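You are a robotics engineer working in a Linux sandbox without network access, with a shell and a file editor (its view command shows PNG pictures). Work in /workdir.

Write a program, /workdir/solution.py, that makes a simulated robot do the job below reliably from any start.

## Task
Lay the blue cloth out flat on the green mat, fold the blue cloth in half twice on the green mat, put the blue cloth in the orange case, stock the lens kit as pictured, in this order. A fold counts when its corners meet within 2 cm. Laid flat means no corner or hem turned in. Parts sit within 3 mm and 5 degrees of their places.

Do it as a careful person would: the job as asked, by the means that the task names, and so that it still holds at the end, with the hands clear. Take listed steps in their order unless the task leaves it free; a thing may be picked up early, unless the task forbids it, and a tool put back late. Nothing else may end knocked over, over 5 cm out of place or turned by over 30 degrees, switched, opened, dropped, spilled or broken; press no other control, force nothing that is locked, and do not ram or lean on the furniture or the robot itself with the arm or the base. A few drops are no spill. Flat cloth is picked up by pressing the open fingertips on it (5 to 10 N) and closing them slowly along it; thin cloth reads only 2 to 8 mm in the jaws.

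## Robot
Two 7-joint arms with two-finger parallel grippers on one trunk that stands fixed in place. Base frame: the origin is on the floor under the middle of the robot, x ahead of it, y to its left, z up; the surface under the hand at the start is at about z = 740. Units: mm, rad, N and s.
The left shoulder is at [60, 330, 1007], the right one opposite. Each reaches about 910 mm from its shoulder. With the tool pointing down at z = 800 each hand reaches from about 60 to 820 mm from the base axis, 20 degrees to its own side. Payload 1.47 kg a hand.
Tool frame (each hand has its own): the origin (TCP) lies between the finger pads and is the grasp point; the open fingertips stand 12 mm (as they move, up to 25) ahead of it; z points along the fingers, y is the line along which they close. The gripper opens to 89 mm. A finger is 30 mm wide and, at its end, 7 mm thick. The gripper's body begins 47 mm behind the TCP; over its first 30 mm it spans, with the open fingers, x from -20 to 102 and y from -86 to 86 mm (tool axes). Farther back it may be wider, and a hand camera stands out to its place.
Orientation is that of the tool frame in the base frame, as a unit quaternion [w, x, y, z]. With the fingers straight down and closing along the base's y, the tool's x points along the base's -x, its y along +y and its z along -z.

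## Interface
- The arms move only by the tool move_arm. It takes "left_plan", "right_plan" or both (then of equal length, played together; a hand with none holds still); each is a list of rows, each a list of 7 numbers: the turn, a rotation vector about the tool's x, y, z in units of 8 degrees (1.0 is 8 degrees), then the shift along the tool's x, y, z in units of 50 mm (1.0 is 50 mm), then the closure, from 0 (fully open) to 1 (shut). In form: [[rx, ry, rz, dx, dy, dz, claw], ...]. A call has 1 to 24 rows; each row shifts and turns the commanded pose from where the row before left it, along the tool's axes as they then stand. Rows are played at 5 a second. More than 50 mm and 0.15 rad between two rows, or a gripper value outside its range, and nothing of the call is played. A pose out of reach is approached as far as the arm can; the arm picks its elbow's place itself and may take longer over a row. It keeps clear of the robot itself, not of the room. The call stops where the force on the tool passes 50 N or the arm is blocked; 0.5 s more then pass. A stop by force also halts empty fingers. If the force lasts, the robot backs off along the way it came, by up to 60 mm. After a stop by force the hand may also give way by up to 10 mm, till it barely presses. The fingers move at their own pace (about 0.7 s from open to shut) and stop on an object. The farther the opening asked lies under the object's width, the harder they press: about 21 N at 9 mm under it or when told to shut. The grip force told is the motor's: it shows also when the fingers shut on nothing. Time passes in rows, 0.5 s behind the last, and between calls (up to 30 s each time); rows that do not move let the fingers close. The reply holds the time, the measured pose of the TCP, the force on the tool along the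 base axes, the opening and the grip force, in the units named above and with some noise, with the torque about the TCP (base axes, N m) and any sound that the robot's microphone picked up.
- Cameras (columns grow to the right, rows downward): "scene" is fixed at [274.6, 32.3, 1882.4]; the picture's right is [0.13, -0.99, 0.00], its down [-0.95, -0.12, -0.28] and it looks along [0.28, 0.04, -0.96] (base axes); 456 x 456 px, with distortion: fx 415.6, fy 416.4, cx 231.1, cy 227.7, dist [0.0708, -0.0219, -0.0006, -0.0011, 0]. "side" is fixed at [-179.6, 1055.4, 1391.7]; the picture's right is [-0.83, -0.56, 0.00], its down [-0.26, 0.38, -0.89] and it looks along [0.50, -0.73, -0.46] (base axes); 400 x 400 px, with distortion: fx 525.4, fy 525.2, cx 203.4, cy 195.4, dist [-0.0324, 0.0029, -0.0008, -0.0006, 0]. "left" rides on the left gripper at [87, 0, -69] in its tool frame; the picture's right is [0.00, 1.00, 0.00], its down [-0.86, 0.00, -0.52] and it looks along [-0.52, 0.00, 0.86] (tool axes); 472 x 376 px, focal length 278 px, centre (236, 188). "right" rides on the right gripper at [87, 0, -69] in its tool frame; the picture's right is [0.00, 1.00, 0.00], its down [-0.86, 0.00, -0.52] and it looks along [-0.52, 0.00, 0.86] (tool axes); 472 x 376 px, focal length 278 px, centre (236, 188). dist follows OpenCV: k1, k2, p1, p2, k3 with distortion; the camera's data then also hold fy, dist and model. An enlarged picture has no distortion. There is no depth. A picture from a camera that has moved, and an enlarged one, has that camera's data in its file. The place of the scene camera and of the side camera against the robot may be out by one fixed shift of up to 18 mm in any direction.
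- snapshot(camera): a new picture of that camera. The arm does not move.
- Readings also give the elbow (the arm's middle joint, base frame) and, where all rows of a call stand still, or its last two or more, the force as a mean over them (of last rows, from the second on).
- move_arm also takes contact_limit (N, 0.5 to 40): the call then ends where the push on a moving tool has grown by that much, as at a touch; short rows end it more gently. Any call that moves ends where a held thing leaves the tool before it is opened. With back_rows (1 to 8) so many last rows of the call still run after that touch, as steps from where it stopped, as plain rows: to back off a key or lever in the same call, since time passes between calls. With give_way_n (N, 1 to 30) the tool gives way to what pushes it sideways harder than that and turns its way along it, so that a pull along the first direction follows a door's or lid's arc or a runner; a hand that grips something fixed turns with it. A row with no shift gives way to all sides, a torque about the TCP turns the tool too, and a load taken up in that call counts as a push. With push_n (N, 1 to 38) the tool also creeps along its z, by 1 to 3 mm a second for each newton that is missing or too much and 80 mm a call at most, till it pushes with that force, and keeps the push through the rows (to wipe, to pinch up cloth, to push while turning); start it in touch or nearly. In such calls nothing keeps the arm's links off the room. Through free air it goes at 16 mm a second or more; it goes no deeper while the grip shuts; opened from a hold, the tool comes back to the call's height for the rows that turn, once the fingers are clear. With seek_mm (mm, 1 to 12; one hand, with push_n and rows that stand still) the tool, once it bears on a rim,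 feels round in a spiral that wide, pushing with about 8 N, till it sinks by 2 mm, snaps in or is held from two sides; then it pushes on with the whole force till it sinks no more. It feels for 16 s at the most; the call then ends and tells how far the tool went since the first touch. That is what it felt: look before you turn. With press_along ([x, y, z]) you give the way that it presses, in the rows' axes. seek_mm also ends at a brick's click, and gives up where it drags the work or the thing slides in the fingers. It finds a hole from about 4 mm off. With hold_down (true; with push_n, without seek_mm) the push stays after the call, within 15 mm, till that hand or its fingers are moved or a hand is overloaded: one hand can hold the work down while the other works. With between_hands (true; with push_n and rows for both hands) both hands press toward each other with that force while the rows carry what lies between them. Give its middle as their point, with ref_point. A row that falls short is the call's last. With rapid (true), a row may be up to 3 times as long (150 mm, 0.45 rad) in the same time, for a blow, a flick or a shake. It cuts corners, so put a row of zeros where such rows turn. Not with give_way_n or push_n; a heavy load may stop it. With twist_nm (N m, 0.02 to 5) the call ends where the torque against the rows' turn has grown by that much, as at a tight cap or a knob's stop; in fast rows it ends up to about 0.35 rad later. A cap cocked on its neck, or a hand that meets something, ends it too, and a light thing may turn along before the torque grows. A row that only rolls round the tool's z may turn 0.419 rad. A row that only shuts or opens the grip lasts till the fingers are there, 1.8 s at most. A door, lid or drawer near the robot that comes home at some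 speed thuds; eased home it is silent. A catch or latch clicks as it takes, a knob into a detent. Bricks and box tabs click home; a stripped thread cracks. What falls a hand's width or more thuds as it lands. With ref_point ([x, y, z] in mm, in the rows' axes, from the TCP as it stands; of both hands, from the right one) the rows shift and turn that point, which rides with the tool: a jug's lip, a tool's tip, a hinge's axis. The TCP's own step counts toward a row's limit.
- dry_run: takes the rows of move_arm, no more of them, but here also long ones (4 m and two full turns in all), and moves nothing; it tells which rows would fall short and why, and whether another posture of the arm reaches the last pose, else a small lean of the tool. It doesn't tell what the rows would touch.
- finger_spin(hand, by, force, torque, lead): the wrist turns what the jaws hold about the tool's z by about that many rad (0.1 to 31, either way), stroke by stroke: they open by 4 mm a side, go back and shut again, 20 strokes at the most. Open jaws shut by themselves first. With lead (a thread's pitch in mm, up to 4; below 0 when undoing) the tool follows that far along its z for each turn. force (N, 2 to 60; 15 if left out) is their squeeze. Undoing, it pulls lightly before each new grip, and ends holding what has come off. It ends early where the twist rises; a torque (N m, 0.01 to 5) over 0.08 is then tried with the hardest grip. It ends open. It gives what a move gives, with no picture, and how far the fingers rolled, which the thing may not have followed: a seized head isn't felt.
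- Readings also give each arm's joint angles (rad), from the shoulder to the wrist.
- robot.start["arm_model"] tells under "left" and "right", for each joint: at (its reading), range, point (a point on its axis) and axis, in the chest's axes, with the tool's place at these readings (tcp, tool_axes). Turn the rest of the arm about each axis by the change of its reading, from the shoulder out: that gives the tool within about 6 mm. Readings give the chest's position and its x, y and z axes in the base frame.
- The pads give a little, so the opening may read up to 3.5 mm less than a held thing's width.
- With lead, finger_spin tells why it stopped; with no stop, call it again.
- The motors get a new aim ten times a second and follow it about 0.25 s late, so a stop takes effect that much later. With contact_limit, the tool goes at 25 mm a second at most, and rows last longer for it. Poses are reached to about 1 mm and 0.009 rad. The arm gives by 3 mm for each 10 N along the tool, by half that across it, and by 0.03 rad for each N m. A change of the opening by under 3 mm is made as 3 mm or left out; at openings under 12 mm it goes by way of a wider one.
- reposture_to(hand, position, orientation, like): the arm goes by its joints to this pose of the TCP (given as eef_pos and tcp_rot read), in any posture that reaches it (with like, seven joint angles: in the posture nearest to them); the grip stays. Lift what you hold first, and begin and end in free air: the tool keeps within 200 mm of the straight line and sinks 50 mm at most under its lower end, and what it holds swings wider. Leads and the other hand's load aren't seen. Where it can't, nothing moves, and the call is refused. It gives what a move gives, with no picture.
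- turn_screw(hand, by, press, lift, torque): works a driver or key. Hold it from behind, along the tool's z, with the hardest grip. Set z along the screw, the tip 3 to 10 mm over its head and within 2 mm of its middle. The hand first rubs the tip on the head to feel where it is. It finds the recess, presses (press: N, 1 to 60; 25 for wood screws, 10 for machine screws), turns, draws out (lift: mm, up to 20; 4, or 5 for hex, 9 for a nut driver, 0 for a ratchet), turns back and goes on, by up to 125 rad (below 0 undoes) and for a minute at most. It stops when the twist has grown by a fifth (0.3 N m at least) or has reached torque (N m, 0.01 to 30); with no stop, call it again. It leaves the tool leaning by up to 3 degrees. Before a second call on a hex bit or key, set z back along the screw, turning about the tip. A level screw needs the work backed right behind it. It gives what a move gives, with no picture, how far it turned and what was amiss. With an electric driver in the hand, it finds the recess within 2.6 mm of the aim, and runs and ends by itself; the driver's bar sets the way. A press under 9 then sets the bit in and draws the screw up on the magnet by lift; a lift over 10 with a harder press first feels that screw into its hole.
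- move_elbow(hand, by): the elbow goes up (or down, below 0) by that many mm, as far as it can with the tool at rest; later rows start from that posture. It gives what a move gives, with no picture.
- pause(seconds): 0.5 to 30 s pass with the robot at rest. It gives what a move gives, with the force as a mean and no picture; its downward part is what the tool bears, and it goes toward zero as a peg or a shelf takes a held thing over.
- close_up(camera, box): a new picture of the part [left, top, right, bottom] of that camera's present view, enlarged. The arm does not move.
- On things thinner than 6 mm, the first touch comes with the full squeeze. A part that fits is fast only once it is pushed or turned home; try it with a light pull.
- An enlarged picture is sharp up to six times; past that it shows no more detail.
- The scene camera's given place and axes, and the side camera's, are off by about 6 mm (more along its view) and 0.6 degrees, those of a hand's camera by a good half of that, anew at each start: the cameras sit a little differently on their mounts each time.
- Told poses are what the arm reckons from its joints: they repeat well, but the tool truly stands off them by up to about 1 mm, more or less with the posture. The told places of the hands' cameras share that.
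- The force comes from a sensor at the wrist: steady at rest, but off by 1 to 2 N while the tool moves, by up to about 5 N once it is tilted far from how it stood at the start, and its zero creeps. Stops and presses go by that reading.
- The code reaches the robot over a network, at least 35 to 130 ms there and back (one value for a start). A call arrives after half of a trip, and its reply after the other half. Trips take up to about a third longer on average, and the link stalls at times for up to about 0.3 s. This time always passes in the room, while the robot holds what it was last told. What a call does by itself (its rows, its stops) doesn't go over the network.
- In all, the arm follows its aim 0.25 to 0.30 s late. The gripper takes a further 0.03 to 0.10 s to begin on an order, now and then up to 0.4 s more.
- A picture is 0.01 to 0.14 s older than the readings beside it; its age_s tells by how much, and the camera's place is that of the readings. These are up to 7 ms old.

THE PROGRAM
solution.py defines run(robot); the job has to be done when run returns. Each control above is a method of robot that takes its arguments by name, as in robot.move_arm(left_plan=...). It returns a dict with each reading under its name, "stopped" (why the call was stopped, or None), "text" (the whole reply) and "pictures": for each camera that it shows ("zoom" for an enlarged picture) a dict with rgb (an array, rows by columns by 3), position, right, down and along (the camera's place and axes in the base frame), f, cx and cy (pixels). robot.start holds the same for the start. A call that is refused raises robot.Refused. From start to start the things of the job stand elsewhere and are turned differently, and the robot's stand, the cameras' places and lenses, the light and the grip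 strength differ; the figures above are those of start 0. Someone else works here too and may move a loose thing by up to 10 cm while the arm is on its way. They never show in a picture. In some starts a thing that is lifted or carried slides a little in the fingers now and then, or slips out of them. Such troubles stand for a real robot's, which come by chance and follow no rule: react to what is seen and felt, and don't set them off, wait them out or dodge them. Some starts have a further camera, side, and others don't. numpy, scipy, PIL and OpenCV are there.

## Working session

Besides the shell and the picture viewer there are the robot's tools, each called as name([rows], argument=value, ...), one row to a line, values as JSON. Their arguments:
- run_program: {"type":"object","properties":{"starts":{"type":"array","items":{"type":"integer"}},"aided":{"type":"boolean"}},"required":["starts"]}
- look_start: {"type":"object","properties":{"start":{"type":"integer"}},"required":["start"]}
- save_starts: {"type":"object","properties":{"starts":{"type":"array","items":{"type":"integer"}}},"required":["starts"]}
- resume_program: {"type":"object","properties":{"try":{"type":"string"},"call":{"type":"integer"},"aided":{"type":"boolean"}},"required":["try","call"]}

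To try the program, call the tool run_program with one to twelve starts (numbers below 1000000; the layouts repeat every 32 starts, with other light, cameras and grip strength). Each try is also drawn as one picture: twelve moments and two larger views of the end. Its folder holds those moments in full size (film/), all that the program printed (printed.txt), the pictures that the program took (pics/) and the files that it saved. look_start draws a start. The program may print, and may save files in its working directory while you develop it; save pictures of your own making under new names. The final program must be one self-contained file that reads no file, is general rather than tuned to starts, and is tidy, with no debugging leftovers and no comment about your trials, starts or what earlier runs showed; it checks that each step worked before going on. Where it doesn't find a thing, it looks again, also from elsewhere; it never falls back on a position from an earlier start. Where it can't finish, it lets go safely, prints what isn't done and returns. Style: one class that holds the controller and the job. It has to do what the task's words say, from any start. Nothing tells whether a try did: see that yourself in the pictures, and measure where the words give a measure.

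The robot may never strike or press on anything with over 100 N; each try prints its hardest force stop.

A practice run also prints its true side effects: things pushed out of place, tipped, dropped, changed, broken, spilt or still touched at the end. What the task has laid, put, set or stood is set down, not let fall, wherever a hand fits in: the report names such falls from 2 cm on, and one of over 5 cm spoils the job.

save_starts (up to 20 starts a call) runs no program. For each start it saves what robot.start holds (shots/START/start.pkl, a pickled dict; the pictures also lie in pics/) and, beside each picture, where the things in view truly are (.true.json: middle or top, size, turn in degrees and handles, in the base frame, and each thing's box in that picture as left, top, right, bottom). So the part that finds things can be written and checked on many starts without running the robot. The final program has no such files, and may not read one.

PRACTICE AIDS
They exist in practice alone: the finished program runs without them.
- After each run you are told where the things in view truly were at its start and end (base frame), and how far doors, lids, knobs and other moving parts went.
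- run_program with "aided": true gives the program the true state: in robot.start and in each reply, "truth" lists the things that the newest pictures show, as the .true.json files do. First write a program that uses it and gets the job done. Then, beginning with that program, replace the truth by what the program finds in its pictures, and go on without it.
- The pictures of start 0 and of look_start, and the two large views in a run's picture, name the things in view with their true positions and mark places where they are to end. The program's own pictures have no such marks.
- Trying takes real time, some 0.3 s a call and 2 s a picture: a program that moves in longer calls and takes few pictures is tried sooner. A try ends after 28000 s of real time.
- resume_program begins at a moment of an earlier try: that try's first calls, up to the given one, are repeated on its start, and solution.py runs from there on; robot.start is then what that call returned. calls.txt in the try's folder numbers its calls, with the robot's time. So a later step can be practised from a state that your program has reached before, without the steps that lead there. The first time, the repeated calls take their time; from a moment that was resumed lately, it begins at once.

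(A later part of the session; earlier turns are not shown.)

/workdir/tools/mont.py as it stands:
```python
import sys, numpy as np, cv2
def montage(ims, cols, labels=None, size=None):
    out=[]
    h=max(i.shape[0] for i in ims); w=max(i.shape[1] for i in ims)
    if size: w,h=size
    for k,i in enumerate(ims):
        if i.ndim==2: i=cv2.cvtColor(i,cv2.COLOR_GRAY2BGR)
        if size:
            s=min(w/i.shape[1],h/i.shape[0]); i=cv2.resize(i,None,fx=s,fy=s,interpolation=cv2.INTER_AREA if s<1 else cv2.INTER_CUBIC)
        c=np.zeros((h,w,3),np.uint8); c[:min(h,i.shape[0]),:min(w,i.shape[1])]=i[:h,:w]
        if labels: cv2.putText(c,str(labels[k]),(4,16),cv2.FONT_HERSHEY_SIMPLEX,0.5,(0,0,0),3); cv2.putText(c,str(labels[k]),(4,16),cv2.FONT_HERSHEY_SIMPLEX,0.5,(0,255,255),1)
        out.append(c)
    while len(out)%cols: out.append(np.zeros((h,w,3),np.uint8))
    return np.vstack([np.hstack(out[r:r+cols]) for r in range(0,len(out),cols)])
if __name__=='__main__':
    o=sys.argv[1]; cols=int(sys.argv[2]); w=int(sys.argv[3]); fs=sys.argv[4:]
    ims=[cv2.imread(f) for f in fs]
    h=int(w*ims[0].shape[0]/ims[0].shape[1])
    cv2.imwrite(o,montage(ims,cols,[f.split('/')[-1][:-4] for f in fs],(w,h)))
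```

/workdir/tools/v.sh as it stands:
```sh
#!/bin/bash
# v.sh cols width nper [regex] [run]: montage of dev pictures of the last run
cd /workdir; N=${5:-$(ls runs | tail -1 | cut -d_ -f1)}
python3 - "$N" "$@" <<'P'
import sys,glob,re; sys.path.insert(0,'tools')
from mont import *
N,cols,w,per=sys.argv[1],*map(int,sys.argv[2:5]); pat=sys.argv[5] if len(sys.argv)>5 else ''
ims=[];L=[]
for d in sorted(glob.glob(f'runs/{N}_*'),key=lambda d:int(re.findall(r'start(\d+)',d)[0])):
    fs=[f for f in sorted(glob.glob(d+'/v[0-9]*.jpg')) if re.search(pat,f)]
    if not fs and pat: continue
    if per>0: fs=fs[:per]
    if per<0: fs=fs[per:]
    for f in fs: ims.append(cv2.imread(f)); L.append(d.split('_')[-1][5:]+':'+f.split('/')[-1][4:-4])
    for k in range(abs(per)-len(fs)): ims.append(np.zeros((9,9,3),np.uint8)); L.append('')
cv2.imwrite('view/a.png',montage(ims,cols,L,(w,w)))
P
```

run_program(starts=[0,5,9,14,16,24,31,27], aided=true)

```text
start 0: the program ran to its end; ended at 91 s after 36 calls; force stops 0; side effects: none; picture: runs/012_start0/film.png
truly, at the start (base frame, mm): blue cloth middle [642.0, 220.0, 762.0], its own corners [[654.0, 307.0, 742.0], [592.0, 231.0, 741.0], [580.0, 141.0, 741.0], [684.0, 220.0, 741.0]], 19% lying open; green mat top [675.0, 55.0, 740.0], turned 90.0 degrees; orange case top [632.0, -132.0, 744.0], turned 87.0 degrees; lens kit case middle [629.0, -170.0, 754.0], turned -93.0 degrees; lens fluid bottle middle [407.0, -216.0, 778.0], turned -12.0 degrees; swab tube middle [437.0, -364.0, 781.0], turned 64.0 degrees; tissue pot middle [460.0, -151.0, 763.0], turned -72.0 degrees; pen torch middle [444.0, -263.0, 772.0], turned -169.0 degrees; pocket microscope middle [520.0, -369.0, 764.0], turned -96.0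 degrees; leaflet middle [883.0, -145.0, 873.0], turned -87.0 degrees; guide frame middle [585.0, -670.0, 745.0], turned -94.0 degrees
truly, at the end (base frame, mm): blue cloth middle [476.0, 406.0, 760.0], its own corners [[492.0, 423.0, 744.0], [475.0, 312.0, 748.0], [471.0, 290.0, 742.0], [518.0, 385.0, 755.0]], 21% lying open; green mat top [675.0, 55.0, 740.0], turned 90.0 degrees; orange case top [632.0, -132.0, 744.0], turned 87.0 degrees; lens kit case middle [629.0, -170.0, 754.0], turned -93.0 degrees; lens fluid bottle middle [407.0, -216.0, 778.0], turned -12.0 degrees; swab tube middle [437.0, -364.0, 781.0], turned 64.0 degrees; tissue pot middle [460.0, -151.0, 763.0], turned -72.0 degrees; pen torch middle [444.0, -263.0, 772.0], turned -169.0 degrees; pocket microscope middle [520.0, -369.0, 764.0], turned -96.0 degrees
14 the cloth is not in view
22 53.1 0.18 False
30 the cloth is not in view
36 91.3 0.21 False

start 5: the program ran to its end; ended at 189 s after 62 calls; force stops 0; side effects: none; picture: runs/012_start5/film.png
truly, at the start (base frame, mm): blue cloth middle [560.0, 102.0, 763.0], its own corners [[509.0, 191.0, 744.0], [515.0, 95.0, 740.0], [576.0, -18.0, 741.0], [629.0, 146.0, 740.0]], 26% lying open; green mat top [625.0, 5.0, 740.0], turned 90.0 degrees; orange case top [594.0, -306.0, 744.0], turned 81.0 degrees; lens kit case middle [588.0, -344.0, 754.0], turned -99.0 degrees; lens fluid bottle middle [379.0, -378.0, 778.0], turned -163.0 degrees; swab tube middle [401.0, -202.0, 781.0], turned -69.0 degrees; tissue pot middle [550.0, -80.0, 763.0], turned 4.0 degrees; pen torch middle [362.0, -118.0, 772.0], turned -86.0 degrees; pocket microscope middle [414.0, -442.0, 764.0], turned 95.0 degrees
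truly, at the end (base frame, mm): blue cloth middle [555.0, 228.0, 748.0], its own corners [[589.0, 54.0, 745.0], [413.0, 233.0, 753.0], [607.0, 387.0, 746.0], [496.0, 279.0, 743.0]], 47% lying open; green mat top [625.0, 5.0, 740.0], turned 90.0 degrees; orange case top [594.0, -306.0, 744.0], turned 81.0 degrees; lens kit case middle [588.0, -344.0, 754.0], turned -99.0 degrees; lens fluid bottle middle [379.0, -378.0, 778.0], turned -163.0 degrees; swab tube middle [401.0, -202.0, 781.0], turned -69.0 degrees; tissue pot middle [550.0, -80.0, 763.0], turned 4.0 degrees; pen torch middle [362.0, -118.0, 772.0], turned -86.0 degrees; pocket microscope middle [414.0, -442.0, 764.0], turned 95.0 degrees
37 108.8 0.48 False
56 no second corner lies free
62 189.1 0.47 False

start 9: the program crashed; ended at 152 s after 47 calls; force stops 0; side effects: lk cloth is still touched; picture: runs/012_start9/film.png
truly, at the start (base frame, mm): blue cloth middle [635.0, 169.0, 757.0], its own corners [[588.0, 265.0, 742.0], [580.0, 172.0, 741.0], [577.0, 62.0, 741.0], [697.0, 166.0, 740.0]], 24% lying open; green mat top [725.0, 5.0, 740.0], turned 90.0 degrees; orange case top [697.0, -146.0, 744.0], turned 96.0 degrees; lens kit case middle [701.0, -185.0, 754.0], turned -84.0 degrees; lens fluid bottle middle [544.0, -12.0, 778.0], turned 73.0 degrees; swab tube middle [525.0, -76.0, 781.0], turned 57.0 degrees; tissue pot middle [625.0, -418.0, 763.0], turned -173.0 degrees; pen torch middle [444.0, -449.0, 772.0], turned 167.0 degrees; pocket microscope middle [474.0, -143.0, 764.0], turned -146.0 degrees
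truly, at the end (base frame, mm): blue cloth middle [610.0, 425.0, 758.0], its own corners [[575.0, 321.0, 741.0], [659.0, 295.0, 747.0], [580.0, 464.0, 741.0], [629.0, 565.0, 756.0]], 28% lying open; green mat top [725.0, 5.0, 740.0], turned 90.0 degrees; orange case top [697.0, -146.0, 744.0], turned 96.0 degrees; lens kit case middle [701.0, -185.0, 754.0], turned -84.0 degrees; lens fluid bottle middle [544.0, -12.0, 778.0], turned 73.0 degrees; swab tube middle [525.0, -76.0, 781.0], turned 57.0 degrees; tissue pot middle [625.0, -418.0, 763.0], turned -173.0 degrees; pen torch middle [444.0, -449.0, 772.0], turned 167.0 degrees; pocket microscope middle [474.0, -143.0, 764.0], turned -146.0 degrees; burnt lens middle [785.0, 640.0, 755.0], turned 90.0 degrees; lens coaster middle [785.0, 640.0, 743.0], turned -90.0 degrees; lens barrel middle [775.0, 810.0, 827.0], turned -90.0 degrees; scribing head middle [775.0, 810.0, 766.0], turned -90.0 degrees; leaflet middle [969.0, 810.0, 883.0], turned -90.0 degrees
37 119.2 0.63 False
46 the right hand did not get to [586. 335. 787.]
Traceback (most recent call last):
  File "solution.py", line 702, in run
    j.draw_out_corner(cloth); j.lay_down(j.take_drawn_corner(),end=100); j.let_go('left'); j.lay_down(j.take_next_corner())
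                                         ~~~~~~~~~~~~~~~~~~~^^
  File "solution.py", line 541, in take_drawn_corner
    self.pinch(right=tip_pose(point, 0, yaw, self.lean_for("right", yaw, point)[0]))
    ~~~~~~~~~~^^^^^^^^^^^^^^^^^^^^^^^^^^^^^^^^^^^^^^^^^^^^^^^^^^^^^^^^^^^^^^^^^^^^^^
  File "solution.py", line 456, in pinch
    self.move(**{hand: self.way_to(hand, pose + [0, 0, clear, 0, 0]) for hand, pose in poses.items()})
    ~~~~~~~~~^^^^^^^^^^^^^^^^^^^^^^^^^^^^^^^^^^^^^^^^^^^^^^^^^^^^^^^^^^^^^^^^^^^^^^^^^^^^^^^^^^^^^^^^^
  File "solution.py", line 370, in move
    raise Trouble(f"the {hand} hand did not get to {way[-1, :3].round()}")
<run_path>.Trouble: the right hand did not get to [586. 335. 787.]

During handling of the above exception, another exception occurred:

Traceback (most recent call last):
  File "solution.py", line 705, in run
    print(j.n,t); j.put_cloth_down()
                  ~~~~~~~~~~~~~~~~^^
  File "solution.py", line 600, in put_cloth_down
    self.park(*empty)
    ~~~~~~~~~^^^^^^^^
  File "solution.py", line 393, in park
    self.move(**{hand: self.way_to(hand, self.PARKED[hand], 200) for hand in hands})
    ~~~~~~~~~^^^^^^^^^^^^^^^^^^^^^^^^^^^^^^^^^^^^^^^^^^^^^^^^^^^^^^^^^^^^^^^^^^^^^^^
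  File "solution.py", line 370, in move
    raise Trouble(f"the {hand} hand did not get to {way[-1, :3].round()}")
<run_path>.Trouble: the right hand did not get to [ 380. -330. 1060.]

start 14: the program ran to its end; ended at 79 s after 31 calls; force stops 0; side effects: none; picture: runs/012_start14/film.png
truly, at the start (base frame, mm): blue cloth middle [627.0, -12.0, 762.0], its own corners [[585.0, 70.0, 742.0], [581.0, -25.0, 741.0], [645.0, -141.0, 741.0], [726.0, 49.0, 741.0]], 26% lying open; green mat top [675.0, -195.0, 740.0], turned 90.0 degrees; orange case top [654.0, -460.0, 744.0], turned 82.0 degrees; lens kit case middle [649.0, -498.0, 754.0], turned -98.0 degrees; lens fluid bottle middle [440.0, -330.0, 778.0], turned 69.0 degrees; swab tube middle [527.0, -308.0, 781.0], turned -157.0 degrees; tissue pot middle [486.0, -400.0, 763.0], turned -135.0 degrees; pen torch middle [471.0, -605.0, 772.0], turned -140.0 degrees; pocket microscope middle [428.0, -512.0, 764.0], turned 123.0 degrees
truly, at the end (base frame, mm): blue cloth middle [627.0, 169.0, 759.0], its own corners [[619.0, 161.0, 767.0], [567.0, 146.0, 755.0], [577.0, 237.0, 741.0], [571.0, 140.0, 766.0]], 18% lying open; green mat top [675.0, -195.0, 740.0], turned 90.0 degrees; orange case top [654.0, -460.0, 744.0], turned 82.0 degrees; lens kit case middle [649.0, -498.0, 754.0], turned -98.0 degrees; lens fluid bottle middle [440.0, -330.0, 778.0], turned 69.0 degrees; swab tube middle [527.0, -308.0, 781.0], turned -157.0 degrees; tissue pot middle [486.0, -400.0, 763.0], turned -135.0 degrees; pen torch middle [471.0, -605.0, 772.0], turned -140.0 degrees; pocket microscope middle [428.0, -512.0, 764.0], turned 123.0 degrees
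11 the left hand did not get to [ 495.  -70. 1185.]
19 46.3 0.22 False
24 the left hand did not get to [ 495.  -70. 1185.]
31 79.1 0.18 False

start 16: the program ran to its end; ended at 123 s after 44 calls; force stops 0; side effects: none; picture: runs/012_start16/film.png
truly, at the start (base frame, mm): blue cloth middle [537.0, 112.0, 763.0], its own corners [[501.0, 178.0, 744.0], [521.0, 82.0, 741.0], [555.0, 9.0, 741.0], [568.0, 148.0, 741.0]], 19% lying open; green mat top [625.0, -45.0, 740.0], turned 90.0 degrees; orange case top [602.0, -233.0, 744.0], turned 75.0 degrees; lens kit case middle [592.0, -271.0, 754.0], turned -105.0 degrees; lens fluid bottle middle [421.0, -45.0, 778.0], turned 14.0 degrees; swab tube middle [332.0, -345.0, 781.0], turned -49.0 degrees; tissue pot middle [420.0, -290.0, 763.0], turned -5.0 degrees; pen torch middle [402.0, -439.0, 772.0], turned 120.0 degrees; pocket microscope middle [475.0, -54.0, 764.0], turned 115.0 degrees; guide frame middle [535.0, -770.0, 745.0], turned -94.0 degrees
truly, at the end (base frame, mm): blue cloth middle [555.0, 247.0, 749.0], its own corners [[546.0, 390.0, 751.0], [627.0, 285.0, 741.0], [608.0, 49.0, 752.0], [429.0, 257.0, 754.0]], 41% lying open; green mat top [625.0, -45.0, 740.0], turned 90.0 degrees; orange case top [602.0, -233.0, 744.0], turned 75.0 degrees; lens kit case middle [592.0, -271.0, 754.0], turned -105.0 degrees; lens fluid bottle middle [421.0, -45.0, 778.0], turned 14.0 degrees; swab tube middle [332.0, -345.0, 781.0], turned -49.0 degrees; tissue pot middle [420.0, -290.0, 763.0], turned -5.0 degrees; pen torch middle [402.0, -439.0, 772.0], turned 120.0 degrees; pocket microscope middle [475.0, -54.0, 764.0], turned 115.0 degrees
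13 the cloth is not in view
19 48.5 0.21 False
38 no second corner lies free
44 123.0 0.41 False

start 24: the program ran to its end; ended at 123 s after 47 calls; force stops 0; side effects: none; picture: runs/012_start24/film.png
truly, at the start (base frame, mm): blue cloth middle [605.0, 192.0, 761.0], its own corners [[596.0, 299.0, 741.0], [548.0, 212.0, 748.0], [547.0, 111.0, 741.0], [642.0, 128.0, 761.0]], 20% lying open; green mat top [625.0, 5.0, 740.0], turned 90.0 degrees; orange case top [616.0, -200.0, 744.0], turned 88.0 degrees; lens kit case middle [614.0, -239.0, 754.0], turned -92.0 degrees; lens fluid bottle middle [379.0, -240.0, 778.0], turned 46.0 degrees; swab tube middle [442.0, -325.0, 781.0], turned -116.0 degrees; tissue pot middle [346.0, -82.0, 763.0], turned 156.0 degrees; pen torch middle [322.0, -355.0, 772.0], turned -50.0 degrees; pocket microscope middle [478.0, -231.0, 764.0], turned 80.0 degrees
truly, at the end (base frame, mm): blue cloth middle [544.0, 190.0, 750.0], its own corners [[613.0, 219.0, 755.0], [430.0, 147.0, 741.0], [610.0, 47.0, 757.0], [538.0, 220.0, 779.0]], 33% lying open; green mat top [625.0, 5.0, 740.0], turned 90.0 degrees; orange case top [616.0, -200.0, 744.0], turned 88.0 degrees; lens kit case middle [614.0, -239.0, 754.0], turned -92.0 degrees; lens fluid bottle middle [379.0, -240.0, 778.0], turned 46.0 degrees; swab tube middle [442.0, -325.0, 781.0], turned -116.0 degrees; tissue pot middle [346.0, -82.0, 763.0], turned 156.0 degrees; pen torch middle [322.0, -355.0, 772.0], turned -50.0 degrees; pocket microscope middle [478.0, -231.0, 764.0], turned 80.0 degrees
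14 the cloth is not in view
22 51.7 0.19 False
41 no second corner lies free
47 123.0 0.33 False

start 31: the program crashed; ended at 46 s after 13 calls; force stops 0; side effects: lk cloth is still touched; picture: runs/012_start31/film.png
truly, at the start (base frame, mm): blue cloth middle [684.0, 369.0, 757.0], its own corners [[659.0, 464.0, 741.0], [616.0, 379.0, 741.0], [622.0, 276.0, 741.0], [772.0, 348.0, 741.0]], 30% lying open; green mat top [675.0, 155.0, 740.0], turned 90.0 degrees; orange case top [643.0, -14.0, 744.0], turned 85.0 degrees; lens kit case middle [639.0, -52.0, 754.0], turned -95.0 degrees; lens fluid bottle middle [468.0, -31.0, 778.0], turned -93.0 degrees; swab tube middle [431.0, -144.0, 781.0], turned 143.0 degrees; tissue pot middle [460.0, 159.0, 763.0], turned 14.0 degrees; pen torch middle [545.0, -286.0, 772.0], turned -119.0 degrees; pocket microscope middle [591.0, -293.0, 764.0], turned -14.0 degrees
truly, at the end (base frame, mm): blue cloth middle [634.0, 567.0, 761.0], its own corners [[619.0, 521.0, 741.0], [528.0, 421.0, 741.0], [628.0, 578.0, 741.0], [698.0, 661.0, 774.0]], 31% lying open; green mat top [675.0, 155.0, 740.0], turned 90.0 degrees; orange case top [643.0, -14.0, 744.0], turned 85.0 degrees; lens kit case middle [639.0, -52.0, 754.0], turned -95.0 degrees; lens fluid bottle middle [468.0, -31.0, 778.0], turned -93.0 degrees; swab tube middle [431.0, -144.0, 781.0], turned 143.0 degrees; tissue pot middle [460.0, 159.0, 763.0], turned 14.0 degrees; pen torch middle [545.0, -286.0, 772.0], turned -119.0 degrees; pocket microscope middle [591.0, -293.0, 764.0], turned -14.0 degrees; leaflet middle [919.0, 960.0, 883.0], turned -90.0 degrees
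12 the right hand did not get to [424. 317. 937.]
Traceback (most recent call last):
  File "solution.py", line 702, in run
    j.draw_out_corner(cloth); j.lay_down(j.take_drawn_corner(),end=100); j.let_go('left'); j.lay_down(j.take_next_corner())
                                         ~~~~~~~~~~~~~~~~~~~^^
  File "solution.py", line 535, in take_drawn_corner
    cloth = Cloth(self.look_down("right", guess, 300, yaw - 45).plan(guess, 220))
                  ~~~~~~~~~~~~~~^^^^^^^^^^^^^^^^^^^^^^^^^^^^^^^
  File "solution.py", line 426, in look_down
    self.move(**{hand: self.way_to(hand, pose)})
    ~~~~~~~~~^^^^^^^^^^^^^^^^^^^^^^^^^^^^^^^^^^^
  File "solution.py", line 370, in move
    raise Trouble(f"the {hand} hand did not get to {way[-1, :3].round()}")
<run_path>.Trouble: the right hand did not get to [424. 317. 937.]

During handling of the above exception, another exception occurred:

Traceback (most recent call last):
  File "solution.py", line 705, in run
    print(j.n,t); j.put_cloth_down()
                  ~~~~~~~~~~~~~~~~^^
  File "solution.py", line 600, in put_cloth_down
    self.park(*empty)
    ~~~~~~~~~^^^^^^^^
  File "solution.py", line 393, in park
    self.move(**{hand: self.way_to(hand, self.PARKED[hand], 200) for hand in hands})
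    ~~~~~~~~~^^^^^^^^^^^^^^^^^^^^^^^^^^^^^^^^^^^^^^^^^^^^^^^^^^^^^^^^^^^^^^^^^^^^^^^
  File "solution.py", line 370, in move
    raise Trouble(f"the {hand} hand did not get to {way[-1, :3].round()}")
<run_path>.Trouble: the right hand did not get to [ 380. -330. 1060.]

start 27: the program ran to its end; ended at 155 s after 55 calls; force stops 0; side effects: none; picture: runs/012_start27/film.png
truly, at the start (base frame, mm): blue cloth middle [551.0, 151.0, 758.0], its own corners [[564.0, 241.0, 747.0], [516.0, 172.0, 741.0], [492.0, 75.0, 741.0], [607.0, 137.0, 742.0]], 19% lying open; green mat top [625.0, 5.0, 740.0], turned 90.0 degrees; orange case top [577.0, -137.0, 744.0], turned 88.0 degrees; lens kit case middle [576.0, -176.0, 754.0], turned -92.0 degrees; lens fluid bottle middle [361.0, -43.0, 778.0], turned 4.0 degrees; swab tube middle [361.0, -321.0, 781.0], turned 7.0 degrees; tissue pot middle [328.0, -178.0, 763.0], turned 110.0 degrees; pen torch middle [397.0, -402.0, 772.0], turned -165.0 degrees; pocket microscope middle [352.0, -246.0, 764.0], turned -90.0 degrees
truly, at the end (base frame, mm): blue cloth middle [529.0, 209.0, 746.0], its own corners [[378.0, 341.0, 743.0], [587.0, 327.0, 742.0], [628.0, 65.0, 756.0], [456.0, 86.0, 751.0]], 65% lying open; green mat top [625.0, 5.0, 740.0], turned 90.0 degrees; orange case top [577.0, -137.0, 744.0], turned 88.0 degrees; lens kit case middle [576.0, -176.0, 754.0], turned -92.0 degrees; lens fluid bottle middle [361.0, -43.0, 778.0], turned 4.0 degrees; swab tube middle [361.0, -321.0, 781.0], turned 7.0 degrees; tissue pot middle [328.0, -178.0, 763.0], turned 110.0 degrees; pen torch middle [397.0, -402.0, 772.0], turned -165.0 degrees; pocket microscope middle [352.0, -246.0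, 764.0], turned -90.0 degrees
14 the cloth is not in view
22 52.8 0.2 False
55 154.8 0.65 False
```

```bash
cd /workdir && tools/v.sh 8 220 8 && cut -c1-170 runs/012_start0/log.txt | head -24; cut -c1-170 runs/012_start31/log.txt | tail -5;  cut -c1-170 runs/012_start14/log.txt | sed -n 10,14p
```

```text
1 t4 take_easy_posture L[399, 480, 295, 20, 0] F[0, 0, 0] w88.7 
2 t7 take_easy_posture R[380, -330, 294, 20, 0] F[0, 0, 0] w88.7 
3 snapshot [[654, 307, 742], [592, 231, 741], [580, 141, 741], [684, 220, 741]] 0.19 797.0
work Frame(centre=array([552.5, 182.5]), angle=-5)
4 t11 move<look_down<look_at_cloth L[580, 224, 458, -5, 19] F[0, 0, 0] w88.7 
5 close_up [[654, 307, 742], [592, 231, 741], [580, 141, 741], [684, 220, 741]] 0.19 797.0
6 t14 move<pinch<draw_out_corner L[619, 212, 75, -79, 0] F[0, 0, 1] w60.1 
7 t18 feel<pinch<draw_out_corner L[618, 211, 1, -79, 0] F[0, 0, 1] w60.1 stopped in row 9 (left hand): the force on the tool changed by as much as was asked; the commande
8 t22 pinch<draw_out_corner L[622, 210, 8, -79, 0] F[4, 0, 9] w11.2 
9 t23 move<pinch<draw_out_corner L[617, 211, 17, -78, 0] F[0, 0, 0] w5.9 
10 t29 move<draw_out_corner L[508, 192, 397, 55, 0] F[0, 0, 0] w4.7 
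11 t31 move<draw_out_corner L[471, 38, 420, 85, 0] F[0, 0, 0] w4.7 
12 t36 move<draw_out_corner L[502, 428, 39, 85, 0] F[0, 0, 0] w4.7 
13 t40 move<look_down<take_drawn_corner R[426, 69, 179, 40, 19] F[0, 0, 0] w88.7 
14 close_up [[505, 328, 750], [511, 408, 775], [552, 433, 757], [480, 365, 749]] 0.14 819.0
15 t43 move<park<put_cloth_down R[379, -330, 294, 20, 0] F[0, 0, 0] w49.9 
16 t44 set_jaws<let_go<put_cloth_down L[502, 428, 38, 85, 0] F[0, 0, 0] w65.1 
17 t45 move<let_go<put_cloth_down L[501, 427, 130, 85, 0] F[0, 0, 0] w65.1 
18 t47 move<park R[381, -330, 296, 20, 0] F[0, 0, 0] w49.9 
19 t50 move<look_down<look_at_cloth L[489, 187, 458, -5, 19] F[0, 0, 0] w88.7 
20 close_up [[508, 329, 742], [545, 410, 755], [551, 428, 748], [481, 364, 746]] 0.18 802.0
21 t53 move<look_down<look_at_cloth L[444, 419, 460, -5, 19] F[0, 0, 0] w88.7 
22 close_up [[508, 329, 742], [545, 410, 755], [551, 428, 748], [481, 364, 746]] 0.18 802.0
23 t56 move<pinch<draw_out_corner L[466, 376, 75, -7, 0] F[0, 0, 0] w60.1 
9 t29 move<pinch<draw_out_corner L[733, 390, 20, -29, 0] F[0, 0, 0] w2.3 
10 t34 move<draw_out_corner L[455, 320, 420, 55, 0] F[0, 0, 0] w2.7 
11 t40 move<draw_out_corner L[679, 638, 40, 55, 0] F[0, 0, 0] w2.3 
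12 t45 move<look_down<take_drawn_corner R[425, 289, 174, 10, 29] F[0, 0, 0] w88.8 
13 t46 move<park<put_cloth_down R[425, 289, 190, 10, 29] F[0, 0, 0] w50.0 
9 t26 move<pinch<draw_out_corner L[668, -62, 18, -78, 10] F[0, 0, 0] w3.1 
10 t27 move<draw_out_corner L[666, -59, 129, -78, 4] F[0, 0, 0] w3.1 
11 t28 move<draw_out_corner L[666, -59, 130, -77, 4] F[0, 0, 0] w3.1 
12 t30 move<park<put_cloth_down R[380, -330, 295, 20, 0] F[0, 0, 0] w49.9 
13 t35 move<put_cloth_down L[510, 181, 375, 90, 0] F[0, 0, 0] w3.1 
```

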